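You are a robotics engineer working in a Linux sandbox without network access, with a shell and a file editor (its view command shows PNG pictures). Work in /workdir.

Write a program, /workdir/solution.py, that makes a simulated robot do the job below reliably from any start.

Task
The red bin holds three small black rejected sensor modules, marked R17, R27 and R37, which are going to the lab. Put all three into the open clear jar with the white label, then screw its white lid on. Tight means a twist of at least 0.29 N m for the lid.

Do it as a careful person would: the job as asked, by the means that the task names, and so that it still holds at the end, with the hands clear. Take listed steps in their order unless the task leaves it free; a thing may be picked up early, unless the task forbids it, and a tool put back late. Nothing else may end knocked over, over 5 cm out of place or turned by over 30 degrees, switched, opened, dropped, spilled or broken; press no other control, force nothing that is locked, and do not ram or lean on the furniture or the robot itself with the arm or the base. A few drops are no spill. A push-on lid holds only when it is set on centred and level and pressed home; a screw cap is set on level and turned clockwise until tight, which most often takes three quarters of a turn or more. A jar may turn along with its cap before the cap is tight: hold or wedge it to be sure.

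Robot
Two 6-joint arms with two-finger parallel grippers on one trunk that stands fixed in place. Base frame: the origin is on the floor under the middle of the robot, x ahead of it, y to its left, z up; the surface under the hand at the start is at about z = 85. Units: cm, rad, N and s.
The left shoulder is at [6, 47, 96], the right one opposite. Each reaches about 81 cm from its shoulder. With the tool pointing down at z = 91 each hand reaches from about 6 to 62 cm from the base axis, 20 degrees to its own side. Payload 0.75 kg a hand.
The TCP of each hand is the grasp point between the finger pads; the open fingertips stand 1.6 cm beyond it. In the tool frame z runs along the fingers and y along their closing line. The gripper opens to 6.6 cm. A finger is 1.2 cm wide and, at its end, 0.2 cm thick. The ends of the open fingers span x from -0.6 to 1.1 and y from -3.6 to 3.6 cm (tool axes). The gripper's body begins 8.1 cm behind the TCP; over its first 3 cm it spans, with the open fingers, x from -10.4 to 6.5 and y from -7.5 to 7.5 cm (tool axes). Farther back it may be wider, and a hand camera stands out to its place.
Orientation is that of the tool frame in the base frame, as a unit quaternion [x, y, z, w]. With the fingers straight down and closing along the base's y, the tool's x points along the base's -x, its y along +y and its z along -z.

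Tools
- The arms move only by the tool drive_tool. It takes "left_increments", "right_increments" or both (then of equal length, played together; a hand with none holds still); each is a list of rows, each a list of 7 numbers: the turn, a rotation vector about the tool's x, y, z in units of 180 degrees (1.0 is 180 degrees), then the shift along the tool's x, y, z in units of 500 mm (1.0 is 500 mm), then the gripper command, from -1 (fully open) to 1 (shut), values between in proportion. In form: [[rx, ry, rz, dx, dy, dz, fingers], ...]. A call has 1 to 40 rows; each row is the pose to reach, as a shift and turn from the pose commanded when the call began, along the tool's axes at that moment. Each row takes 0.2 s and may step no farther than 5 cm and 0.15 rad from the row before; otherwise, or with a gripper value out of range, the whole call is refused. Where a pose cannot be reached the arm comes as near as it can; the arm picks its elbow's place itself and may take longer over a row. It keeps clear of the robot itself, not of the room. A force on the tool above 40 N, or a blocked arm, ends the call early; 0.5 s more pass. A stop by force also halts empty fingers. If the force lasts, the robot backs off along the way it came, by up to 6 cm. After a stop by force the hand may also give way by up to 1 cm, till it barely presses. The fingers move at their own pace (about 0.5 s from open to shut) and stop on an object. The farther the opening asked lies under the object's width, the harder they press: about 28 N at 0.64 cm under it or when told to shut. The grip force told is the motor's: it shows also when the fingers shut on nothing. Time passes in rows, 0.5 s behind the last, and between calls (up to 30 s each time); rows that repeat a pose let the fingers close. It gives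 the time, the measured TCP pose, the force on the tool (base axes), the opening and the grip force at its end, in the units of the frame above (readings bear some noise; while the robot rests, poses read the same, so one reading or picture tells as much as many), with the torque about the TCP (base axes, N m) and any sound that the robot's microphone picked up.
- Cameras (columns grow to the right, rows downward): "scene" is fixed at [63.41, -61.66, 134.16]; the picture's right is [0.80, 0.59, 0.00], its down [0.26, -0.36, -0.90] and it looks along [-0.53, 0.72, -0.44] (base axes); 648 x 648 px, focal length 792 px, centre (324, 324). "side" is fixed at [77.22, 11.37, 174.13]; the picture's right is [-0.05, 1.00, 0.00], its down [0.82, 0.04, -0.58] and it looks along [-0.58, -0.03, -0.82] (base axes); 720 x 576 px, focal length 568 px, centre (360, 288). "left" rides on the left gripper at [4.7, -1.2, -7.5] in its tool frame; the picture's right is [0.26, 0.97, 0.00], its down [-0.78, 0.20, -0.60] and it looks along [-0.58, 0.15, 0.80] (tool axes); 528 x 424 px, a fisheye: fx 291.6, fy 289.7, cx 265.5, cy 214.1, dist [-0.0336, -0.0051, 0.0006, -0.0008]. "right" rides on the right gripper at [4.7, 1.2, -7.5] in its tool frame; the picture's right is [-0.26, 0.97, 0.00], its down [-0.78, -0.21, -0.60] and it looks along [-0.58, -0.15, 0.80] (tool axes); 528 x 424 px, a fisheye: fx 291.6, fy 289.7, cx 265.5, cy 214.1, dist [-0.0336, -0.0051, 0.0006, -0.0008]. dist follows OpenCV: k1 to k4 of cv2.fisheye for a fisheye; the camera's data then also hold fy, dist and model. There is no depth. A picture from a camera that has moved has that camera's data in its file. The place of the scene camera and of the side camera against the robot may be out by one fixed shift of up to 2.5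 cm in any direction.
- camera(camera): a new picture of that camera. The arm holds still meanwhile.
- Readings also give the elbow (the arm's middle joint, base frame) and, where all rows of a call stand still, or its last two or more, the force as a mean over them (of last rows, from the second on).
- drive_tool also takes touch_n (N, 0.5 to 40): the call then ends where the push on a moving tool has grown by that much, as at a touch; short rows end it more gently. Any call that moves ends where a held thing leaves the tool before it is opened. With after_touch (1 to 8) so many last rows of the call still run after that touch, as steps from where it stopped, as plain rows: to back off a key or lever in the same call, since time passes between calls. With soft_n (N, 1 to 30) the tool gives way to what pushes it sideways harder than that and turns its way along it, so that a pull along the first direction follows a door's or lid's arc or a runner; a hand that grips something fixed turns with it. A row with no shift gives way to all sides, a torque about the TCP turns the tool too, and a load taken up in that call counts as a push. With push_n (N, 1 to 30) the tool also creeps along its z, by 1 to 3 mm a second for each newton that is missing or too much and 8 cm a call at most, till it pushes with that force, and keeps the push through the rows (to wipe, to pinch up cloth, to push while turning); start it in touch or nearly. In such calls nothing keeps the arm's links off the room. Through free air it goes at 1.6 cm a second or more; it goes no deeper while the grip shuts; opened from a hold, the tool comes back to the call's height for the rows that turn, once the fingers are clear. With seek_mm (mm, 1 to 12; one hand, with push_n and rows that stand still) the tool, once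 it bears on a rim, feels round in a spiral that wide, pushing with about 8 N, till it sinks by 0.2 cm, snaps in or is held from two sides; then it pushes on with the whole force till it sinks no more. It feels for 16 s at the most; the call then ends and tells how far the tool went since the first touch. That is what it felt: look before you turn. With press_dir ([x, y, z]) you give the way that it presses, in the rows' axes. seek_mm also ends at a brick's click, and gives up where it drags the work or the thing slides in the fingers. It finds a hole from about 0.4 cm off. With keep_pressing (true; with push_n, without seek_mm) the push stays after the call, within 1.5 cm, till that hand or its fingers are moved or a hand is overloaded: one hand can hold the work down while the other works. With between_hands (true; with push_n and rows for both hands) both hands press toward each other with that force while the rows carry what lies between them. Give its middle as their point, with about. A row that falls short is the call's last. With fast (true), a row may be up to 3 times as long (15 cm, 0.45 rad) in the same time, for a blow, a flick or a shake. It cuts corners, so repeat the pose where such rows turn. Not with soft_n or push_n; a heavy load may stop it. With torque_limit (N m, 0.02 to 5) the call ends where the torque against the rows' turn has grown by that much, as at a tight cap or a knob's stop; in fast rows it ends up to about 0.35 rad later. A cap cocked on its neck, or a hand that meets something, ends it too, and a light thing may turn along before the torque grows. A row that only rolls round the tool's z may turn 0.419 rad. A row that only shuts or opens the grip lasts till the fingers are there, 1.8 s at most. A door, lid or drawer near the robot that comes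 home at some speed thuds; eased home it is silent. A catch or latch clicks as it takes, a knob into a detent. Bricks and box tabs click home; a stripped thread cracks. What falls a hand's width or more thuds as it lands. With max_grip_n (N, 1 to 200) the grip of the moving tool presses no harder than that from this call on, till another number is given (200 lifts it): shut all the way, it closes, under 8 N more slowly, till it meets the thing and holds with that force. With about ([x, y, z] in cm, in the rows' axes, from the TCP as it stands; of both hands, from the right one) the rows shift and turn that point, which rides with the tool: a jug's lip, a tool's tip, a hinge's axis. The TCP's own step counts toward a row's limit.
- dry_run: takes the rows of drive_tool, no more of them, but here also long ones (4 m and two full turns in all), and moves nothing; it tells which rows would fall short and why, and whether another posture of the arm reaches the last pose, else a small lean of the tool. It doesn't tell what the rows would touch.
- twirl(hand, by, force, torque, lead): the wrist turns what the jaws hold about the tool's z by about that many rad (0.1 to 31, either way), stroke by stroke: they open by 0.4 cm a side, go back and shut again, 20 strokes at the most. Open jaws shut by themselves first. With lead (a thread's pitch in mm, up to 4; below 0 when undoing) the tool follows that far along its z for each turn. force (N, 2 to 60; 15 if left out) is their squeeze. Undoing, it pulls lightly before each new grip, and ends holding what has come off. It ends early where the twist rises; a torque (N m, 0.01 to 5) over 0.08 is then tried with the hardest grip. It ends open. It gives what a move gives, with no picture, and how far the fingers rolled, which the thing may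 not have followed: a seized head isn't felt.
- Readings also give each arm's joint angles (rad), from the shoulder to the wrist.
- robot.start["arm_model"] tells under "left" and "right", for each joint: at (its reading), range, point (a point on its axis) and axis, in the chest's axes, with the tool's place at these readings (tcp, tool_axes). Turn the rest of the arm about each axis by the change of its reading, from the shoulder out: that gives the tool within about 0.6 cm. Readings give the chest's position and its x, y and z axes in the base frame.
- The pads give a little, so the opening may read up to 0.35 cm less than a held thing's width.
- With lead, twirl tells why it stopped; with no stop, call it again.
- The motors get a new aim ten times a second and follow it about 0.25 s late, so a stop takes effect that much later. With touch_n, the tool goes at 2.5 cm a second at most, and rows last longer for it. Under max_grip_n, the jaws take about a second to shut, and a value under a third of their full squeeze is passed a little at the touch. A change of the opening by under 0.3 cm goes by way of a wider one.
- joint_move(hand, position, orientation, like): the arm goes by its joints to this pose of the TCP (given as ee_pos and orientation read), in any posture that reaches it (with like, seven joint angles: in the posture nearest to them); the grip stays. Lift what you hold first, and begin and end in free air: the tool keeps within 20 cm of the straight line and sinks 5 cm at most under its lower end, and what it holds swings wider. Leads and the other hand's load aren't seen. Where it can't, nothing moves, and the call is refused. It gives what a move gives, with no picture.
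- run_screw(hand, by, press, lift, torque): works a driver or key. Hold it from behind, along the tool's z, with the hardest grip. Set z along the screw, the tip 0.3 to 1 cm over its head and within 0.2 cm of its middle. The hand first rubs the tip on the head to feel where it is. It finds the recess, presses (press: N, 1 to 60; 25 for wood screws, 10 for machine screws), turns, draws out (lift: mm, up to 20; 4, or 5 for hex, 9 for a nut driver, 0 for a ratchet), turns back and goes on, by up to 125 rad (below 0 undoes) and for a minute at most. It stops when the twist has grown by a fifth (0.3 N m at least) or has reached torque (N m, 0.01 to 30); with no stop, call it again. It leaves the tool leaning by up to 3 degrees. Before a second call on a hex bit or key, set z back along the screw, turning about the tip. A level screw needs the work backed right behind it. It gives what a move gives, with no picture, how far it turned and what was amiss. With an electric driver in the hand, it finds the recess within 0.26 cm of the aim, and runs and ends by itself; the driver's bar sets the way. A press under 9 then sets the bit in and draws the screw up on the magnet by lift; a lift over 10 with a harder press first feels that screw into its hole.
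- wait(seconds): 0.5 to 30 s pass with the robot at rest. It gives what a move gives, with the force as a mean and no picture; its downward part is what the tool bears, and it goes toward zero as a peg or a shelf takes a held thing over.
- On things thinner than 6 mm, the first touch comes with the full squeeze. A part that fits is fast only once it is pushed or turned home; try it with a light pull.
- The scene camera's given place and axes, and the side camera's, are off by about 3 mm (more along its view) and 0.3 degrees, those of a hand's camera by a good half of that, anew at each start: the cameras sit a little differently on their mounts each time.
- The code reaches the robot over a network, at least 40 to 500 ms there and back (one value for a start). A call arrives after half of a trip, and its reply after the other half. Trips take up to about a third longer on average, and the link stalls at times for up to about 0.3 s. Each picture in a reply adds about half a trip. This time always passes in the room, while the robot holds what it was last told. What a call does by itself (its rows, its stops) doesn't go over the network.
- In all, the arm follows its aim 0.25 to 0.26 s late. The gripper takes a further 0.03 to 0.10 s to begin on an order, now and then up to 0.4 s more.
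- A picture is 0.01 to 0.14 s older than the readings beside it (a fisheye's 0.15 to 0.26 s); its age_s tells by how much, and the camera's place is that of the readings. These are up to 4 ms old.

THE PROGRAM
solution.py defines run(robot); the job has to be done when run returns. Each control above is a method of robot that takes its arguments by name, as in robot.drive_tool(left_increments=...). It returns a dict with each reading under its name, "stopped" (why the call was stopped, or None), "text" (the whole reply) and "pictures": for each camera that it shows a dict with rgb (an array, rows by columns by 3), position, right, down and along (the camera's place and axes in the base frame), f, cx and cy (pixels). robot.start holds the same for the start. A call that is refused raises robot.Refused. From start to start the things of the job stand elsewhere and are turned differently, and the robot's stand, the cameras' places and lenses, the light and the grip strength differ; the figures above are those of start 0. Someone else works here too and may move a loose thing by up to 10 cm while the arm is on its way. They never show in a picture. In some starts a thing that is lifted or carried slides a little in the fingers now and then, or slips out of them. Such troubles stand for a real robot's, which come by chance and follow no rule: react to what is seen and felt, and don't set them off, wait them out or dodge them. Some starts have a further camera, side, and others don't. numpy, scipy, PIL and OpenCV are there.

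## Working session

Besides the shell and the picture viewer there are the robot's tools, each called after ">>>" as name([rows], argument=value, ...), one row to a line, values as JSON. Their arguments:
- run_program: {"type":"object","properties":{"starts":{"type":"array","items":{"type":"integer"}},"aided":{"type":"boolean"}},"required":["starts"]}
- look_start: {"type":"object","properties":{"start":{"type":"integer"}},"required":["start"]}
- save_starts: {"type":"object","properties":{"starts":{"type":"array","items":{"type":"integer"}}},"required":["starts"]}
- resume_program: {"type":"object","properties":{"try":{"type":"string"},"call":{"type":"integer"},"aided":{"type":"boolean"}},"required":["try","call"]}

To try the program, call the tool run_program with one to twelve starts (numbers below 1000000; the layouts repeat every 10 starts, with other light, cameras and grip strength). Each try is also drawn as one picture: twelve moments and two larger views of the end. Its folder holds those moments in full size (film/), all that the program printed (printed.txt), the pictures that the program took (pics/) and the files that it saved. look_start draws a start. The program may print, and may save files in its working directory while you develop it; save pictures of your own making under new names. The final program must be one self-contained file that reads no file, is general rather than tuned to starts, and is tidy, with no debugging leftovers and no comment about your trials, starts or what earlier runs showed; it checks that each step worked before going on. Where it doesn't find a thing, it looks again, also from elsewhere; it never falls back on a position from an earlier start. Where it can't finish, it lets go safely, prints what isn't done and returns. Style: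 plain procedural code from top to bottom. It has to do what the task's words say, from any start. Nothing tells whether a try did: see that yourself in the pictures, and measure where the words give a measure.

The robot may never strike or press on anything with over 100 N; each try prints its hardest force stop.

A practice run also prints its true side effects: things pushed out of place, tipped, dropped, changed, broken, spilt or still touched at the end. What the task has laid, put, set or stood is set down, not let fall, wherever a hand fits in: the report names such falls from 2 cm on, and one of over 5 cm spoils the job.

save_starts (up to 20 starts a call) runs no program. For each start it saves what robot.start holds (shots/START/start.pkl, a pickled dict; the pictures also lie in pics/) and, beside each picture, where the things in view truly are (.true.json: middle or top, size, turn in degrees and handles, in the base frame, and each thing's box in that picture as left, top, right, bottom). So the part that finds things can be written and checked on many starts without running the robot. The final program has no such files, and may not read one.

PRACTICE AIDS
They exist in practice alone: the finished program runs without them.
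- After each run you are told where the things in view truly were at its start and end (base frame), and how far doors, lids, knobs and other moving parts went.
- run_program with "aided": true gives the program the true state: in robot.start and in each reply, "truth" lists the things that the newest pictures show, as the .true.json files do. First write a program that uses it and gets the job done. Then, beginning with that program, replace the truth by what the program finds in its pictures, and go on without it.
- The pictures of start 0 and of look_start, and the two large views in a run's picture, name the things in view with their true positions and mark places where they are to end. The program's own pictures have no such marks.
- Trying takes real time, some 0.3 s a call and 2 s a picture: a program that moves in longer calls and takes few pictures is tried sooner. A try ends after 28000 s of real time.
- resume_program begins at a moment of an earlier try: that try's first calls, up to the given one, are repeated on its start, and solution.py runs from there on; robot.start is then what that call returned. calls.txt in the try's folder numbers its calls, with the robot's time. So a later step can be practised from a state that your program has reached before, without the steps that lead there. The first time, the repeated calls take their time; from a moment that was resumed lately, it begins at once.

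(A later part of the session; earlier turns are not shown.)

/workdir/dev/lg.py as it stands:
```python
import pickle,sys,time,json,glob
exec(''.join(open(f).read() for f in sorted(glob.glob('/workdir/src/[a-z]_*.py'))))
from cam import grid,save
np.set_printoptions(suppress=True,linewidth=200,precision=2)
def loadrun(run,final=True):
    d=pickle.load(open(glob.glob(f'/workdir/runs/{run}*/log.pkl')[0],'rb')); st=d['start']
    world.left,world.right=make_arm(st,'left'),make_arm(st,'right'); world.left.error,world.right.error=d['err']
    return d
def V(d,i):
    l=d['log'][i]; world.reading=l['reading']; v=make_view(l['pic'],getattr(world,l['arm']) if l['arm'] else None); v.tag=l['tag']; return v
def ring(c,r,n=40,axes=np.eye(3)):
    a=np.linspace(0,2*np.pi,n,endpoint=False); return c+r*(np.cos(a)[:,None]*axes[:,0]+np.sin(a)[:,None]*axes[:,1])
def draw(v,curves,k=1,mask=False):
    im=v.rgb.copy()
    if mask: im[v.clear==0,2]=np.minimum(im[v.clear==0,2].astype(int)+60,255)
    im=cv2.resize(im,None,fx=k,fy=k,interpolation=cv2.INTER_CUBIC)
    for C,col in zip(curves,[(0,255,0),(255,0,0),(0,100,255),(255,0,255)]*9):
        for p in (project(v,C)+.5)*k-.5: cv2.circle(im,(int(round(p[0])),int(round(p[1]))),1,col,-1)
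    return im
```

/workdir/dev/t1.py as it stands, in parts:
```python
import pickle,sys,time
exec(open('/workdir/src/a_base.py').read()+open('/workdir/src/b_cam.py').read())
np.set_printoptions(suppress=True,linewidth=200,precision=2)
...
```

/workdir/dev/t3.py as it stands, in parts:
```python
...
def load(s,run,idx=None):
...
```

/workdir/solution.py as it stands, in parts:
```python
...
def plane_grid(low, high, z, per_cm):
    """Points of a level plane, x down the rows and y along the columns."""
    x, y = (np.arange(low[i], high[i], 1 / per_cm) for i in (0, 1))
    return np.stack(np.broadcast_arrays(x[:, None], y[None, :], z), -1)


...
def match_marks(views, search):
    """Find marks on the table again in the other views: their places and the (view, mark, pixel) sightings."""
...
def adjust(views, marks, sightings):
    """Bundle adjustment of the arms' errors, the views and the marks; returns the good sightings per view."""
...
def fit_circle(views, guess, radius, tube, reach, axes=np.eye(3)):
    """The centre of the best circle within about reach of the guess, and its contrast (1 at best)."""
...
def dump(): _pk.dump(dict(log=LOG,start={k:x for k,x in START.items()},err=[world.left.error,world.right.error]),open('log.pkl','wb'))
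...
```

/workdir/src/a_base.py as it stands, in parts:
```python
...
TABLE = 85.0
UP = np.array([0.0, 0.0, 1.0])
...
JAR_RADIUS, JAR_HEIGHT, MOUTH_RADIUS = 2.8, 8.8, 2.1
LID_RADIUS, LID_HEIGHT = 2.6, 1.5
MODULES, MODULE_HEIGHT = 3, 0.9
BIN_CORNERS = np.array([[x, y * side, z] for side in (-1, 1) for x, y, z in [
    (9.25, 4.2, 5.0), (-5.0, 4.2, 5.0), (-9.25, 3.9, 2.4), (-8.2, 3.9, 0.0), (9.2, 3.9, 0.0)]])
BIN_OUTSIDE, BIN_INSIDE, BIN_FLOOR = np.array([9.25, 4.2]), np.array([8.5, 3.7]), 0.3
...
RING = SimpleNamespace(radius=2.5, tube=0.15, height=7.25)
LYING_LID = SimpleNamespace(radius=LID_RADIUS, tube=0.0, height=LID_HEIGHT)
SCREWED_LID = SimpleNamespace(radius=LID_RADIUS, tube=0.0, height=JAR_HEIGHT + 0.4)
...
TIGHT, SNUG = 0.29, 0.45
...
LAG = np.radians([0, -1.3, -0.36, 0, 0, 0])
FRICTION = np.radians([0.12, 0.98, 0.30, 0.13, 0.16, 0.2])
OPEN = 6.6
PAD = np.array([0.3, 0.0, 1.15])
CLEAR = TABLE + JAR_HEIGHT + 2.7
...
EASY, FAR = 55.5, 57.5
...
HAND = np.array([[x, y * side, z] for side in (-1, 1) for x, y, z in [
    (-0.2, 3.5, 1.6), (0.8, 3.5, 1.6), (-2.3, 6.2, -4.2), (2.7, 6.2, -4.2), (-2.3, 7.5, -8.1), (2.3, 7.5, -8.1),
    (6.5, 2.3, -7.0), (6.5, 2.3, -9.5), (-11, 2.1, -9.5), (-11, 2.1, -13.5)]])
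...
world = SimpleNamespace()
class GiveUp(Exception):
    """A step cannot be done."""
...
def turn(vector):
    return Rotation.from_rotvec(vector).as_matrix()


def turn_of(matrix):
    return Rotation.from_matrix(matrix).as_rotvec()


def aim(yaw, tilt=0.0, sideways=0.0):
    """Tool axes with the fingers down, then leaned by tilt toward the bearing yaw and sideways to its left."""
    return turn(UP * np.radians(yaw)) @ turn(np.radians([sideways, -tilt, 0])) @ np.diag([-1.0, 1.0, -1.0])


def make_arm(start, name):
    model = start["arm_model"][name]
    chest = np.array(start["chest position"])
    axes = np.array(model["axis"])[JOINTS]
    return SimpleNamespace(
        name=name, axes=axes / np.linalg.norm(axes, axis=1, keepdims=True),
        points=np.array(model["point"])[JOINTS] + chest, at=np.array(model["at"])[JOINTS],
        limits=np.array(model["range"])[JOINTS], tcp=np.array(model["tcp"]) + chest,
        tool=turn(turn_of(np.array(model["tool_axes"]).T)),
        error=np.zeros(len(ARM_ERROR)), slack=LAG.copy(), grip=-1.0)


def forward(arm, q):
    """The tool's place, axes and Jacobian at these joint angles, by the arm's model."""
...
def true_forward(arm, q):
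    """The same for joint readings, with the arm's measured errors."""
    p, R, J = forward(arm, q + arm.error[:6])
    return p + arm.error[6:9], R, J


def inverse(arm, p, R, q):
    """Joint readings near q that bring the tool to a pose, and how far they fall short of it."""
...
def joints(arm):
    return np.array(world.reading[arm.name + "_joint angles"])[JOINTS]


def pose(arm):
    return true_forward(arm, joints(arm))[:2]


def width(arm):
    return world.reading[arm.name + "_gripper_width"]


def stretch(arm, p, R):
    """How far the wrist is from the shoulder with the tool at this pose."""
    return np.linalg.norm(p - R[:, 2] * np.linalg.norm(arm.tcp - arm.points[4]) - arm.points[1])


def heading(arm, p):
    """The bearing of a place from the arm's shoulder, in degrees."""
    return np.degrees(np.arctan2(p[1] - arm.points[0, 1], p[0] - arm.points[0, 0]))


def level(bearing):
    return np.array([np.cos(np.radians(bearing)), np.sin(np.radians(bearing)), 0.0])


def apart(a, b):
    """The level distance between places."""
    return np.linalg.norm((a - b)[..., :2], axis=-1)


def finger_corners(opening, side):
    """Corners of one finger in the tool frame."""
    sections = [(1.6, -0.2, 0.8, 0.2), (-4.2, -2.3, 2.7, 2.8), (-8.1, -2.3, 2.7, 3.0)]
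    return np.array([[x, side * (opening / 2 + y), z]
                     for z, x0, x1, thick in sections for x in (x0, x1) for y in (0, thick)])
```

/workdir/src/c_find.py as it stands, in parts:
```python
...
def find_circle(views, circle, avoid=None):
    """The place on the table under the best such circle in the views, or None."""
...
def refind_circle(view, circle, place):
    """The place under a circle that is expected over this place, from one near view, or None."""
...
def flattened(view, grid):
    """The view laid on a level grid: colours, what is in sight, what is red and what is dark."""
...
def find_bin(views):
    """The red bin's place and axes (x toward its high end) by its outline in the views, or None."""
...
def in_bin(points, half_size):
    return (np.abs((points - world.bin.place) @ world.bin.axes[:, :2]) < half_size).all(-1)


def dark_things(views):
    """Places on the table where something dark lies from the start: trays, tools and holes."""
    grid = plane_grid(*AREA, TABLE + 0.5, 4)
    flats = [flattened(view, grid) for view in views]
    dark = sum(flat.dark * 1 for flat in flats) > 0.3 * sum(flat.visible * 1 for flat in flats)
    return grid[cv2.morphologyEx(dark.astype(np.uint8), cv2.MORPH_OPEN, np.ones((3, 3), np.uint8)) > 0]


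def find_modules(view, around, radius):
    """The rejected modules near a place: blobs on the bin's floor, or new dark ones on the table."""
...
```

```bash
cd /workdir/src; cat > d_move.py <<'EOF'

# ---------------------------------------------------------------- moving

def send(arm, commands, **options):
    """Drive through these joint commands; returns why the call was stopped, or None."""
    p0, R0, _ = forward(arm, joints(arm) + arm.slack)
    rows = []
    for command in commands:
        p, R, _ = forward(arm, command)
        rows.append([float(v) for v in (*turn_of(R0.T @ R) / np.pi, *R0.T @ (p - p0) / 50, arm.grip)])
    world.reading = world.robot.drive_tool(**{arm.name + "_increments": rows}, **options)
    stop = world.reading["stopped"]
    if stop:
        arm.slack = LAG.copy()
        if "left the tool" in stop:
            raise Slipped
    return stop


def follow(arm, path, lean=False):
    """Go along a path of joint readings, leading each joint by its friction. With lean the lead stays on."""
    start = last = joints(arm)
    side, commands = np.zeros(6), []
    for q in path:
        moving = np.abs(q - last) > np.radians(0.05)
        side, last = np.where(moving, np.sign(q - last), side), np.where(moving, q, last)
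        commands.append(q + LAG + side * FRICTION)
    commands += [commands[-1]] * 3 + ([] if lean else [path[-1] + LAG])
    stop = send(arm, commands)
    q = joints(arm)
    if lean and not stop:
        arm.slack = commands[-1] - q
    elif not stop:
        moved = (q - start) * side > np.radians(0.15)
        arm.slack = np.where(moved, LAG, LAG + side * np.minimum((path[-1] - q) * side, 0))
    return stop


def trace(arm, legs, lean=False):
    """Move the tool along straight legs, each a (place, axes, rows), in one go."""
    (p0, R0), path = pose(arm), [joints(arm)]
    for p, R, count in legs:
        swivel = turn_of(R @ R0.T)
        for part in np.arange(1, count + 1) / count:
            path.append(inverse(arm, p0 + (p - p0) * part, turn(swivel * part) @ R0, path[-1])[0])
        p0, R0 = p, R
    return follow(arm, path[1:], lean)


def move(arm, p, R, step=2.5, within=None, lean=False):
    """Move the tool in a straight line, and again while it ends farther off than within; returns how far off."""
    for _ in range(4 if within else 1):
        p0, R0 = pose(arm)
        count = np.ceil(max(np.linalg.norm(p - p0) / step, np.linalg.norm(turn_of(R @ R0.T)) / 0.09))
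        stop = trace(arm, [(p, R, int(np.clip(count, 1, 35)))], lean)
        if stop or not within or np.abs(pose(arm)[0] - p).max() < within:
            break
    return np.linalg.norm(pose(arm)[0] - p)


def nudge(arm, change):
    """Add to the joint commands, whatever the arm leans on."""
    count = int(np.ceil(np.abs(change).max() / 0.1))
    start, command = joints(arm), joints(arm) + arm.slack
    if not send(arm, [command + change * min(1, row / count) for row in range(1, count + 4)]):
        arm.slack = command + change - joints(arm)
    return joints(arm) - start


def lowest(arm, q):
    p, R, _ = true_forward(arm, q)
    return p[2] + (HAND @ R[2]).min()


def aloft(arm, p, R):
    """The place at or over p where the hand clears everything on the table, drawn in if that is out of reach."""
    p = np.r_[p[:2], max(p[2], CLEAR - (HAND @ R[2]).min())]
    while stretch(arm, p, R) > FAR - 0.5:
        p -= 0.25 * level(heading(arm, p))
    return p


def travel(arm, p, R):
    """Rise clear of everything on the table, swing over by the joints, and end aloft of the pose."""
    if lowest(arm, joints(arm)) < CLEAR - 0.7:
        move(arm, aloft(arm, *pose(arm)), pose(arm)[1])
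    p = aloft(arm, p, R)
    bearing, yaw = heading(arm, p), np.degrees(np.arctan2(-R[0, 1], R[1, 1]))
    seed = np.array([np.radians(bearing) * arm.axes[0, 2], 0.3, 1.5, 0, 1.3 - 1.4 * np.arccos(min(1, -R[2, 2])),
                     np.radians((bearing - yaw + 180) % 360 - 180) * arm.axes[0, 2] * -1])
    start, goal = joints(arm), inverse(arm, p, R, seed)[0]
    count = max(2, int(np.ceil(np.abs(goal - start) @ [20, 20, 16, 10, 11, 9])))
    path = np.linspace(start, goal, count + 1)[1:]
    for q in path[:-1]:
        q[1] -= max(0, CLEAR - 0.7 - lowest(arm, q)) / abs(true_forward(arm, q)[2][2, 1])
    for part in np.array_split(path, -(-count // 35)):
        if follow(arm, part):
            raise GiveUp(f"the {arm.name} arm was stopped on its way")
    arm.parked = False


def park(arm):
    if not arm.parked:
        side = 1 if arm is world.left else -1
        travel(arm, np.array([21, 35 * side, 108.0]), aim(-35 * side))
        arm.parked = True


def other(arm):
    return world.right if arm is world.left else world.left


def fingers(arm, opening, force=200):
    """Set the opening (0 shuts the grip with that force); returns the opening read."""
    arm.grip = float(np.clip(1 - 2 * opening / OPEN, -1, 1))
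    send(arm, [joints(arm) + arm.slack], max_grip_n=force)
    return width(arm)


def look(arm):
    """A new picture from this arm's hand."""
    world.reading = world.robot.wait(seconds=0.5)
    if arm.grip > 0.99 and width(arm) < 0.4:
        raise Slipped
    return make_view(world.robot.camera(camera=arm.name)["pictures"][arm.name], arm)


def touch_down(arm, p, R):
    """Lower the tool to a little under p until it bears on something; returns the height where it stopped."""
    move(arm, p - 0.55 * UP, R, step=0.4, lean=True)
    return pose(arm)[0][2]


# ---------------------------------------------------------------- room for the hands

def hand_points(opening):
    """Points all over the fingers and the corners of the rest of the hand, in the tool frame."""
    points = [HAND[HAND[:, 2] < -5]]
    for side in (-1, 1):
        corners = finger_corners(opening, side)
        points.append(np.linspace(corners[:4], corners[4:8], 12).reshape(-1, 3))
        points.append(np.linspace(corners[4:8], corners[8:], 4).reshape(-1, 3))
    return np.vstack(points)


def is_clear(points, margin, things):
    """Whether the points keep this far from the named things."""
    floor = np.full(len(points), -np.inf)
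    if "bin" in things:
        along = (points - world.bin.place) @ world.bin.axes[:, 0]
        wall = in_bin(points, BIN_OUTSIDE + margin) & ~in_bin(points, BIN_INSIDE - margin)
        floor = np.where(wall, np.interp(along, BIN_CORNERS[[2, 1], 0], BIN_CORNERS[[2, 1], 2]), floor)
    if "jar" in things:
        floor = np.where(apart(points, world.jar) < JAR_RADIUS + margin, JAR_HEIGHT + 0.4, floor)
    if "mouth" in things:
        floor = np.where(np.abs(apart(points, world.jar) - MOUTH_RADIUS - 0.2) < 0.2 + margin, JAR_HEIGHT, floor)
    if "lid" in things:
        floor = np.where(apart(points, world.lid) < LID_RADIUS + margin, np.maximum(floor, LID_HEIGHT), floor)
    if "holder" in things:
        p, R = pose(world.left)
        back, aside = (points - p) @ -np.cross(UP, -R[:, 1]), np.abs((points - p) @ R[:, 1])
        floor = np.where((back > -2 - margin) & (aside < 7.5 + margin), np.where(back > 3, 22, JAR_HEIGHT), floor)
    return (points[:, 2] > TABLE + floor + margin).all()


def plan_grasp(arm, point, opening, yaws, leans, things, margin):
    """The easiest tool axes that bring the pads to a point, from (yaw, cost) and (tilt, sideways) choices."""
    points, choices = hand_points(opening) - PAD, []
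    for yaw, yaw_cost in yaws:
        roll = abs((yaw - heading(arm, point) + 180) % 360 - 180)
        for tilt, sideways in leans if roll < 150 else []:
            R = aim(yaw, tilt, sideways)
            reach = max(stretch(arm, point - R @ PAD - back * R[:, 2], R) for back in (0, 4))
            if reach < FAR + 0.7:
                choices.append((yaw_cost + abs(tilt) / 20 + abs(sideways) / 10 + roll / 100 + max(0, reach - EASY), R))
    for _, R in sorted(choices, key=lambda choice: choice[0]):
        placed = point + points @ R.T
        if placed[points[:, 2] < -3, 2].min() > TABLE + 1 and is_clear(placed, margin, things):
            return R
    return None


def hold_pose(jar):
    """Where the left hand holds a jar on this place from the side, and the level way it comes in along."""
    bearing = heading(world.left, jar)
    return jar + 5.4 * UP - 0.2 * level(bearing), aim(bearing, 76), level(bearing)


def can_work_at(jar, margin=0.0):
    """Whether both hands reach a jar on this place with ease, and the left one has room to hold it."""
    p, R, inward = hold_pose(jar)
    hand = p + hand_points(OPEN) @ R.T
    return (30 < stretch(world.right, jar + 13 * UP, aim(0)) < EASY - margin
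            and stretch(world.left, jar + 12 * UP, aim(heading(world.left, jar), 50)) < EASY - margin
            and is_clear(np.vstack([hand - back * inward for back in (0, 3, 6)]), 0.8 + margin, ["bin", "lid"]))


def work_place():
    """The nearest free place where the jar can be worked on."""
    spots = plane_grid(world.jar[:2] - 24, world.jar[:2] + 24, TABLE, 1).reshape(-1, 3)
    rim = JAR_RADIUS * np.array([level(bearing) for bearing in range(0, 360, 30)])
    for spot in sorted(spots[spots[:, 0] > world.front], key=lambda spot: apart(spot, world.jar)):
        if (can_work_at(spot, 0.7) and is_clear(spot + rim, 3, ["bin", "lid"])
                and (apart(world.dark, spot) < JAR_RADIUS + 1).sum() < 25):
            return spot
    raise GiveUp("there is no place for the jar that both hands reach")

EOF
python - <<'EOF'
s=open('/workdir/src/a_base.py').read()
s=s.replace("slack=LAG.copy(), grip=-1.0)","slack=LAG.copy(), grip=-1.0, parked=False)")
open('/workdir/src/a_base.py','w').write(s)
EOF
cat > e_job.py <<'EOF'

# ---------------------------------------------------------------- looking about

# Hand poses (x, y, z, yaw, tilt) that show the table, in postures that differ enough to measure the arms.
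SURVEY = {
    "right": [(30, -34, 106, 20, 0), (40, -25, 104, 75, 0), (30, -13, 106, 10, 0), (40, -13, 104, 45, 15),
              (33, -19, 102, 45, 40)],
    "left": [(32, 22, 106, -20, 0), (42, 14, 103, 5, 8), (34, 6, 104, -75, 10), (34, -3, 103, -58, 40),
             (29, 6, 103, -58, 62)],
}


def photograph(arm, count=5, offset=(0, 0, 0)):
    """Views of the table from the first survey poses of an arm."""
    park(other(arm))
    fingers(arm, OPEN)
    views = []
    for *place, yaw, tilt in SURVEY[arm.name][:count]:
        travel(arm, np.add(place, offset), aim(yaw, tilt))
        views.append(look(arm))
    return views


def survey():
    """Measure how the arms truly stand, and find the bin, the jar and the lid."""
    views = [make_view(world.robot.start["pictures"]["scene"])]
    for offset in ((0, 0, 0), (-3, 0, 3)):
        views += photograph(world.right, offset=offset) + photograph(world.left, offset=offset)
        for search in (4, 2, 1):
            sightings = adjust(views, *match_marks(views, search))
        measured = all(sum(count > 25 for view, count in zip(views, sightings) if view.arm is arm) >= 3
                       for arm in (world.left, world.right))
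        world.bin, world.dark = find_bin(views), dark_things(views)
        if measured and world.bin:
            break
    else:
        raise GiveUp("the red bin was not found" if measured else "the table shows too few marks to measure the arms")
    world.jar = world.home = search_circle("jar", RING, views)
    world.lid = search_circle("lid", LYING_LID, views, avoid=world.jar)
    world.front = min(world.jar[0], world.lid[0], world.bin.place[0] - BIN_OUTSIDE[1]) - 2


def search_circle(name, circle, views=(), avoid=None):
    """Find the jar or the lid in these views, else in new ones from one hand and then from both."""
    place = find_circle(views, circle, avoid) if views else None
    views = []
    for arm in (world.right, world.left):
        if place is None:
            views += photograph(arm, 4)
            place = find_circle(views, circle, avoid)
    if place is None:
        raise GiveUp(f"the {name} was not found")
    return place


def search_jar():
    """Find the jar anew. Where someone else has put it is where it belongs from then on."""
    place = search_circle("jar", world.jar_mark)
    if apart(place, world.jar) > 2:
        world.home = place
    world.jar = place


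def jar_seen(arm):
    """Look for the jar on its known place, and correct that place."""
    place = refind_circle(look(arm), world.jar_mark, world.jar)
    if place is not None:
        world.jar = place
    return place is not None


def look_down(arm, place, height):
    """Bring a hand's camera about this high over a place, with the place in the part of the picture that is free."""
    park(other(arm))
    bearing = heading(arm, place)
    for tilt in range(0, 50, 5):
        R = aim(bearing, tilt)
        p = place + height * UP - R @ [4.7, 0, -7.5] - height * np.tan(np.radians(tilt + 8)) * level(bearing)
        if stretch(arm, p, R) < EASY:
            break
    travel(arm, p, R)
    return look(arm)


# ---------------------------------------------------------------- the jar

def carry_jar(goal):
    """Take the jar by its top with the right hand and stand it on the goal; False if it was not there."""
    arm, height = world.right, (JAR_HEIGHT - 0.65) * UP
    park(world.left)
    farther = max(world.jar, goal, key=lambda place: apart(place, arm.points[1]))
    bearing = heading(arm, farther)
    R = plan_grasp(arm, farther + height, OPEN, [(bearing, 0)], [(tilt, 0) for tilt in range(0, 60, 5)], [], 0)
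    if R is None:
        raise GiveUp("the jar is out of reach")
    to_tcp = height - R @ PAD
    fingers(arm, OPEN)
    travel(arm, world.jar + to_tcp - 4.5 * R[:, 2], R)
    for back in (4.5, 2.5):
        move(arm, world.jar + to_tcp - back * R[:, 2], R, within=0.3)
        if not jar_seen(arm):
            return False
    move(arm, world.jar + to_tcp, R, step=0.7, within=0.2)
    if fingers(arm, 0, 15) > 3.8:
        rim = JAR_RADIUS * np.array([level(bearing) for bearing in range(0, 360, 30)])
        way = np.vstack([place + rim + 1.5 * UP for place in np.linspace(world.jar, goal, 12)])
        lift = next(lift for lift in (1.5, 2.7, 6.5) if lift > 6 or is_clear(way + (lift - 1.5) * UP, 0.3, ["bin", "lid"]))
        try:
            for place in (world.jar + lift * UP, goal + lift * UP, goal + 0.5 * UP):
                move(arm, place + to_tcp, R, step=1)
            touch_down(arm, goal + to_tcp + 0.2 * UP, R)
            move(arm, pose(arm)[0], R)
        except Slipped:
            pass
        world.jar = np.r_[(pose(arm)[0] - to_tcp)[:2], TABLE]
    fingers(arm, OPEN)
    move(arm, pose(arm)[0] - 4.5 * R[:, 2], R, step=1)
    return jar_seen(arm)


def bring_jar_near():
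    """See that the jar stands where both hands can work on it."""
    for _ in range(6):
        if can_work_at(world.jar):
            return
        if not carry_jar(work_place()):
            search_jar()
    raise GiveUp("the jar could not be brought within reach of both hands")


def put_jar_back():
    for _ in range(5):
        gap = apart(world.jar, world.home)
        if gap < 2.5:
            return
        if not carry_jar(world.home + (world.jar - world.home) / gap):
            search_jar()
    raise GiveUp("the jar could not be put back on its place")


# ---------------------------------------------------------------- the modules

def modules_in_bin():
    """Look into the bin with the left hand, and follow the bin if it has been moved."""
    fingers(world.left, OPEN)
    view = look_down(world.left, world.bin.place, 24)
    flat = flattened(view, world.bin.place + plane_grid(-BIN_INSIDE, BIN_INSIDE, 2.5, 4) @ world.bin.axes.T)
    if flat.red.sum() < 0.75 * flat.visible.sum():
        world.bin = find_bin(photograph(world.left, 4)) or world.bin
        view = look_down(world.left, world.bin.place, 24)
    return [module for module in find_modules(view, world.bin.place, 12) if in_bin(module.place, BIN_INSIDE)]


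def stray_module():
    """Search the table for a module that has fallen or been moved; one that two views agree on, or None."""
    sightings = []
    for arm in (world.left, world.right):
        for view in photograph(arm, 4):
            for module in find_modules(view, (world.bin.place + world.jar) / 2, 32):
                if any(apart(module.place, earlier.place) < 0.7 for earlier in sightings):
                    return module
                sightings.append(module)
    return None


def plan_module_grasp(arm, module, opening):
    """Tool axes for taking a module across its breadth, or None."""
    yaws = [(module.bearing + flip + skew, abs(skew) / 12) for flip in (0, 180) for skew in (0, -12, 12, -24, 24)]
    leans = [(tilt, sideways) for tilt in range(-30, 46, 5) for sideways in range(-20, 21, 5)]
    point = module.place + MODULE_HEIGHT / 2 * UP
    return plan_grasp(arm, point, opening, yaws, leans, ["bin", "jar", "lid"], 0.3)


def pick_module(arm, module):
    """Take a module from the bin's floor or the table; False if it is not in the fingers afterwards."""
    opening = 3.0
    R = plan_module_grasp(arm, module, opening)
    if R is None:
        return False
    park(other(arm))
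    fingers(arm, OPEN)
    travel(arm, module.place - R @ PAD - 11 * R[:, 2], R)
    for back, slack in ((None, 1.5), (4.0, 0.8)):
        if back:
            fingers(arm, opening)
            move(arm, module.place - R @ PAD - back * R[:, 2], R, step=1.5, within=0.25)
        seen = find_modules(look(arm), module.place, 6)
        if not seen or apart(seen[0].place, module.place) > slack:
            return False
        module = seen[0]
    tips = np.vstack([finger_corners(opening, side)[:4] for side in (-1, 1)])
    p = np.r_[(module.place - R @ PAD)[:2], module.place[2] - (tips @ R[2]).min()]
    move(arm, p - 1.4 * R[:, 2], R, step=1, within=0.12)
    floor = touch_down(arm, p, R)
    if floor < p[2] + 0.55:
        move(arm, np.r_[p[:2], floor + 0.12], R)
        fingers(arm, 0, 14)
    held = arm.grip > 0.99 and 0.5 < width(arm) < 2.4
    if not held:
        fingers(arm, opening)
    move(arm, pose(arm)[0] + 1.0 * UP - 6 * R[:, 2], R, step=1)
    return held


def set_module_down(arm, place):
    """Lay the held module on the bin's floor or the table."""
    opening = width(arm) + 0.8
    R = plan_module_grasp(arm, SimpleNamespace(place=place, bearing=np.degrees(np.arctan2(*world.bin.axes[1::-1, 1]))), opening)
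    p = place + MODULE_HEIGHT / 2 * UP - R @ PAD
    travel(arm, p - 11 * R[:, 2], R)
    move(arm, p - 1.2 * R[:, 2], R, step=1.5)
    touch_down(arm, p, R)
    fingers(arm, opening)
    move(arm, p - 7 * R[:, 2], R, step=1)


def drop_pose(arm):
    """The lowest pose in which the fingers, a little opened, bring a module into the jar's mouth."""
    bearing, points = heading(arm, world.jar), hand_points(width(arm) + 0.7) - PAD
    for tilt in range(0, 70, 5):
        R = aim(bearing, tilt)
        if stretch(arm, world.jar + 12 * UP - R @ PAD, R) < EASY:
            for height in np.arange(JAR_HEIGHT - 0.4, JAR_HEIGHT + 3, 0.1):
                if is_clear(world.jar + height * UP + points @ R.T, 0.3, ["mouth"]):
                    return world.jar + height * UP - R @ PAD, R
    return None


def put_in_jar(arm):
    """Let the held module go in the jar's mouth; False if the jar is not where it was."""
    p, R = drop_pose(arm)
    travel(arm, p, R)
    if not jar_seen(arm):
        return False
    p, R = drop_pose(arm)
    move(arm, p + 1.8 * UP, R, within=0.15)
    if not jar_seen(arm):
        return False
    move(arm, drop_pose(arm)[0], R, step=0.5)
    if width(arm) < 0.4:
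        raise Slipped
    fingers(arm, width(arm) + 0.7)
    world.reading = world.robot.wait(seconds=0.8)
    move(arm, p + 3.5 * UP, R, step=0.8)
    return True


def fill_jar():
    """Put the modules into the jar one by one."""
    arm = world.left
    for _ in range(4 * MODULES):
        if world.modules_in == MODULES:
            break
        bring_jar_near()
        seen = modules_in_bin()
        module = seen[0] if seen else stray_module()
        if module is None:
            break
        try:
            if not pick_module(arm, module):
                continue
            if put_in_jar(arm):
                world.modules_in += 1
            else:
                set_module_down(arm, module.place)
                search_jar()
        except Slipped:
            fingers(arm, 3)
    if world.modules_in < MODULES:
        raise GiveUp(f"only {world.modules_in} of the {MODULES} modules could be put into the jar")


# ---------------------------------------------------------------- the lid

def watch_jar():
    """Look at the jar with the right hand, from its own side."""
    bearing = heading(world.right, world.jar)
    travel(world.right, world.jar - 9 * level(bearing) + 17 * UP, aim(bearing, 5))
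    return jar_seen(world.right)


def hold_jar():
    """Grip the jar from the side with the left hand; False if it was not there."""
    arm = world.left
    fingers(arm, OPEN)
    p, R, inward = hold_pose(world.jar)
    travel(arm, p - 8 * inward, R)
    if not watch_jar():
        return False
    p, R, inward = hold_pose(world.jar)
    move(arm, p - 8 * inward, R, step=1.5)
    there = jar_seen(world.right)
    if there:
        move(arm, p - 4.8 * inward, R, within=0.15)
        there = jar_seen(arm)
    if there:
        p, R, inward = hold_pose(world.jar)
        move(arm, p, R, step=0.7)
        world.holding = there = fingers(arm, 0) > 4.6
    if not there:
        release_jar()
    return there


def release_jar():
    arm = world.left
    fingers(arm, OPEN)
    p, R = pose(arm)
    move(arm, p - 7 * np.cross(UP, -R[:, 1]) + 0.3 * UP, R, step=0.8)
    world.holding = False
    park(arm)


def pick_lid():
    """Take the lid with the fingers straight down; the tool-frame place of its open side, or None."""
    arm = world.right
    middle = world.lid + 0.7 * UP
    yaws = [(yaw, abs((yaw - heading(world.left, world.jar) + 180) % 360 - 180) / 60) for yaw in range(-180, 180, 15)]
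    R = plan_grasp(arm, middle, OPEN, yaws, [(0, 0)], ["bin", "jar", "holder"], 0.5)
    if R is None:
        raise GiveUp("the lid lies where it cannot be taken")
    to_tcp = 1.6 * UP - R @ [0.2, 0, 0]
    fingers(arm, OPEN)
    travel(arm, world.lid, R)
    for height in (None, 2.3):
        if height:
            move(arm, world.lid + to_tcp + height * UP, R, within=0.2)
        place = refind_circle(look(arm), LYING_LID, world.lid)
        if place is None:
            return None
        world.lid = place
    move(arm, world.lid + to_tcp + 1.8 * UP, R, within=0.12)
    table = touch_down(arm, world.lid + to_tcp, R) - 1.6
    if table > TABLE + 0.7:
        return None
    move(arm, np.r_[(world.lid + to_tcp)[:2], table + 1.8], R, within=0.12)
    if fingers(arm, 0) < 4.6:
        fingers(arm, OPEN)
        return None
    depth = pose(arm)[0][2] - table
    move(arm, pose(arm)[0] + 1.2 * UP, R, step=0.6)
    return np.array([0.2, 0, depth])


def seat_lid(mouth):
    """Set the held lid over the neck. It goes on tilted, which centres it, and is then levelled and pressed home."""
    arm, bearing = world.right, heading(world.left, world.jar)
    R = aim(bearing)
    low_side = -R[:, 1]
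    tilted = turn(np.cross(UP, low_side) * np.radians(12)) @ R

    def lid_at(aside, height, axes):
        return world.jar + (JAR_HEIGHT + height) * UP + aside * low_side - axes @ mouth, axes

    travel(arm, lid_at(0, 2, R)[0] + 3.5 * level(bearing), R)
    for _ in range(5):
        move(arm, lid_at(0, 2, R)[0] + 3.5 * level(bearing), R, within=0.25)
        view, (p, axes) = look(arm), pose(arm)
        top = p + axes @ (mouth - [0, 0, LID_HEIGHT])
        centre, contrast = fit_circle([view], top, LYING_LID, 0.8, axes)
        centre = view.p + (centre - view.p) * ((top - view.p) @ axes[:, 2]) / ((centre - view.p) @ axes[:, 2])
        mouth = np.r_[((centre - p) @ axes)[:2], mouth[2]]
        if contrast < 0.25 or not jar_seen(arm):
            return False
        move(arm, *lid_at(0.7, 0.9, R), within=0.12)
        rim = touch_down(arm, *lid_at(0.7, 0, R))
        move(arm, *lid_at(0.7, 0.9, R), step=0.5)
        sunk = rim - lid_at(0, 0, R)[0][2]
        move(arm, *lid_at(0.6, 0.8 + sunk, tilted), within=0.1)
        trace(arm, [(*lid_at(0.6, sunk - 0.5, tilted), 7), (*lid_at(-0.9, sunk - 0.55, tilted), 10),
                    (*lid_at(-0.6, sunk - 0.7, R), 12), (*lid_at(-0.1, sunk - 1.2, R), 4)], lean=True)
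        if pose(arm)[0][2] < rim - 0.45:
            move(arm, pose(arm)[0] - 0.4 * UP, R, lean=True)
            return True
        move(arm, pose(arm)[0] + 1.5 * UP, R, step=0.5)
    return False


def twist():
    """The clockwise twist that the right wrist reads."""
    return world.reading["right_ft_torque"][2]


def screw_lid():
    """Turn the seated lid clockwise in short strokes, regripping between them; returns the twist reached."""
    arm, bearing = world.right, heading(world.left, world.jar)
    step, idle, turned, since_rise, reached = np.radians(7), [], 0.0, 0.0, 0.0
    for stroke in range(10):
        for _ in range(10 if stroke else 5):
            turned += nudge(arm, np.r_[np.zeros(5), step])[5]
            if turned < np.pi / 2:
                idle.append(twist())
            now = twist() - np.median(idle)
            reached = max(reached, now)
            since_rise = since_rise + step if now > TIGHT else 0
            if turned > np.pi / 2 and (now > SNUG or since_rise > 3.5 * step):
                return reached
        fingers(arm, OPEN)
        R = aim(bearing + 35)
        for _ in range(2):
            move(arm, world.jar + (JAR_HEIGHT + 0.95) * UP - R @ [0.2, 0, 0], R, within=0.15)
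            place = refind_circle(look(arm), SCREWED_LID, world.jar)
            if place is None:
                raise GiveUp("the lid came off the jar")
            world.jar = place
        if fingers(arm, 0) < 4.6:
            raise GiveUp("the lid could not be gripped again")
    return reached


def close_jar():
    """Hold the jar, fetch the lid, set it on and screw it tight."""
    for _ in range(6):
        if not world.holding:
            bring_jar_near()
            if not hold_jar():
                search_jar()
                continue
        try:
            mouth = pick_lid()
            if mouth is not None:
                if not seat_lid(mouth):
                    raise GiveUp("the lid would not go on")
                break
        except Slipped:
            fingers(world.right, OPEN)
        release_jar()
        world.lid = search_circle("lid", LYING_LID, avoid=world.jar)
    else:
        raise GiveUp("the lid could not be set on the jar")
    world.jar_mark = SCREWED_LID
    world.twist = screw_lid()
    fingers(world.right, OPEN)
    move(world.right, pose(world.right)[0] + 3.5 * UP, pose(world.right)[1], step=0.8)
    release_jar()
    if world.twist < TIGHT:
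        raise GiveUp("the lid is on but did not get tight")


# ---------------------------------------------------------------- the job

def run(robot):
    world.robot, world.reading = robot, robot.start
    world.left, world.right = make_arm(robot.start, "left"), make_arm(robot.start, "right")
    world.jar_mark, world.modules_in, world.holding = RING, 0, False
    try:
        survey()
        fill_jar()
        close_jar()
        put_jar_back()
        print(f"Done: {MODULES} modules are in the jar and its lid is on at {world.twist:.2f} N m.")
    except GiveUp as reason:
        print(f"Not done: {reason}.")
    park(world.left)
    park(world.right)
EOF
cat > ../dev/dbg.py <<'EOF'

# ---- dev hooks
import pickle as _pk, traceback as _tb, functools as _ft
np.set_printoptions(suppress=True,precision=2,linewidth=200)
LOG=[]; TRACE=open('trace.txt','w'); DEPTH=[0]; STACK=[]
def note(*a): print(f"{world.reading['clock']:6.1f}",' '*DEPTH[0],*a,file=TRACE,flush=True)
_mv=make_view
def make_view(picture,arm=None):
    v=_mv(picture,arm); pic=dict(picture); pic['rgb']=cv2.imencode('.png',picture['rgb'])[1]
    LOG.append(dict(pic=pic,arm=arm.name if arm else None,reading={k:x for k,x in world.reading.items() if k not in('pictures','arm_model')},tag='/'.join(STACK),w={k:getattr(world,k,None) for k in('jar','lid','bin')})); note('view',len(LOG)-1,arm.name if arm else ''); return v
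def fmt(x):
    if isinstance(x,SimpleNamespace): return getattr(x,'name',None) or ('<'+' '.join(fmt(getattr(x,k)) for k in('place','bearing','height') if hasattr(x,k))+'>')
    if isinstance(x,np.ndarray): return 'R(%.0f,%.0f,%.0f)'%(np.degrees(np.arctan2(-x[0,1],x[1,1])),np.degrees(np.arccos(min(1,-x[2,2]))),np.degrees(np.arcsin(x[2,1]))) if x.shape==(3,3) else str(x) if x.size<13 else '..'
    if isinstance(x,(float,np.floating)): return '%.2f'%x
    if isinstance(x,(list,tuple)): return '['+' '.join(map(fmt,x))+']' if len(x)<5 else '[%d]'%len(x)
    return str(x)
def wrap(n,block):
    f=globals()[n]
    def g(*a,**k):
        if block: note(n,*map(fmt,a)); DEPTH[0]+=1; STACK.append(n)
        try: r=f(*a,**k)
        except Exception as e: note('!',n,type(e).__name__,e); raise
        finally:
            if block: DEPTH[0]-=1; STACK.pop()
        x=''
        if n in('move','trace','travel','touch_down'): x=('-> %s'%(pose(a[0])[0]-a[1] if n!='trace' else pose(a[0])[0]))
        if n=='nudge': x='T %s %s w %s'%(twist(),world.reading['left_ft_torque'][2],width(a[0])); a=()
        if n=='send':
            h=[l for l in world.reading['text'].split('\n') if not l.startswith(('left','right','chest','clock'))]
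            if h: note('** ',h)
        elif not block: note(n,*[fmt(i) for i in a if not isinstance(i,list)],'=',fmt(r),x)
        elif r is not None: note(n,'=',fmt(r))
        return r
    globals()[n]=g
for _n in BLOCKS:
    if _n in globals(): wrap(_n,True)
for _n in 'move travel fingers touch_down refind_circle fit_circle find_circle find_modules plan_grasp work_place nudge send find_bin adjust'.split(): wrap(_n,False)
_run=run
def run(robot):
    try: _run(robot)
    except Exception: _tb.print_exc()
    finally: _pk.dump(dict(log=LOG,start={k:x for k,x in robot.start.items() if k!='pictures'},err=[world.left.error,world.right.error],dark=getattr(world,'dark',None)),open('log.pkl','wb'))
EOF
cat > ../dev/mk <<'EOF'
#!/bin/bash
cd /workdir
if [ "$1" = final ]; then cat src/[a-z]_*.py > solution.py; else
(cat src/[a-z]_*.py; echo "BLOCKS='$(grep -ho '^def [a-z_]*' src/[e-z]_*.py | cut -c5- | grep -v -x -e run -e twist -e drop_pose -e jar_seen -e plan_module_grasp| tr '\n' ' ')'.split()"; cat dev/dbg.py; [ -n "$1" ] && cat dev/$1.py) > solution.py; fi
python -m pyflakes solution.py 2>/dev/null | head; python -c "import ast;ast.parse(open('solution.py').read())"
EOF
python - <<'EOF'
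s=open('/workdir/dev/lg.py').read()
s=s.replace("l=d['log'][i]; world.reading=l['reading']; v=make_view(l['pic'],","l=d['log'][i]; world.reading=l['reading']; pic=dict(l['pic']); pic['rgb']=cv2.imdecode(pic['rgb'],1) if pic['rgb'].ndim<3 else pic['rgb']; vars(world).update(l.get('w',{})); world.dark=d.get('dark'); v=make_view(pic,")
open('/workdir/dev/lg.py','w').write(s)
EOF
../dev/mk; cd ../dev; cat > t4.py <<'EOF'
from lg import *
st=pickle.load(open('/workdir/shots/9/start.pkl','rb')); world.reading=st
world.left,world.right=make_arm(st,'left'),make_arm(st,'right'); world.dark=np.zeros((0,3))
LAY=[((43.5,-12),(35,-29),(41.2,3)),((43.8,-17.2),(45,-29),(50.6,3)),((36.8,-18.1),(40,-29),(43,9.3)),((40.2,-7.2),(45,-24),(48,10.7)),((47.5,-14.4),(45,-24),(48,11.9)),((45.7,-14.4),(40,-24),(43,6.3)),((34.6,-5.5),(40,-19),(43,17.7)),((32.9,-9.1),(40,-19),(43,16.8)),((37.7,-12.8),(45,-24),(48,13.6)),((34.4,-3.6),(40,-19),(45.6,13))]
def ang(R): return '(%.0f,%.0f,%.0f)'%(np.degrees(np.arctan2(-R[0,1],R[1,1])),np.degrees(np.arccos(min(1,-R[2,2]))),np.degrees(np.arcsin(R[2,1]))) if R is not None else None
if __name__=='__main__':
  for i,(j,l,b) in enumerate(LAY):
    world.jar=np.r_[j,85.];world.lid=np.r_[l,85.];world.bin=SimpleNamespace(place=np.r_[b,85.],axes=turn(UP*np.pi/2)); world.front=min(j[0],l[0],b[0]-4.2)-2
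    t=time.time(); ok=can_work_at(world.jar); w=world.jar if ok else work_place(); print(i,ok,w,round(apart(w,world.jar),1),end=' '); world.jar=w
    for dy in(-3.4,.6,4.6):
        m=SimpleNamespace(place=np.array([b[0],b[1]+dy,85.3]),bearing=0); R=plan_module_grasp(world.left,m,3.0); print(ang(R),None if R is None else round(stretch(world.left,m.place+.45*UP-R@PAD,R),1),end=' ')
    world.reading=dict(st,left_gripper_width=1.45); p,R=drop_pose(world.left); print('drop',ang(R),(p+R@PAD)[2].round(2),round(time.time()-t,1))
EOF
python t4.py
```

```text
Traceback (most recent call last):
  File "/workdir/dev/t4.py", line 9, in <module>
    t=time.time(); ok=can_work_at(world.jar); w=world.jar if ok else work_place(); print(i,ok,w,round(apart(w,world.jar),1),end=' '); world.jar=w
                                                                     ~~~~~~~~~~^^
  File "<string>", line 739, in work_place
lg.GiveUp: there is no place for the jar that both hands reach
```

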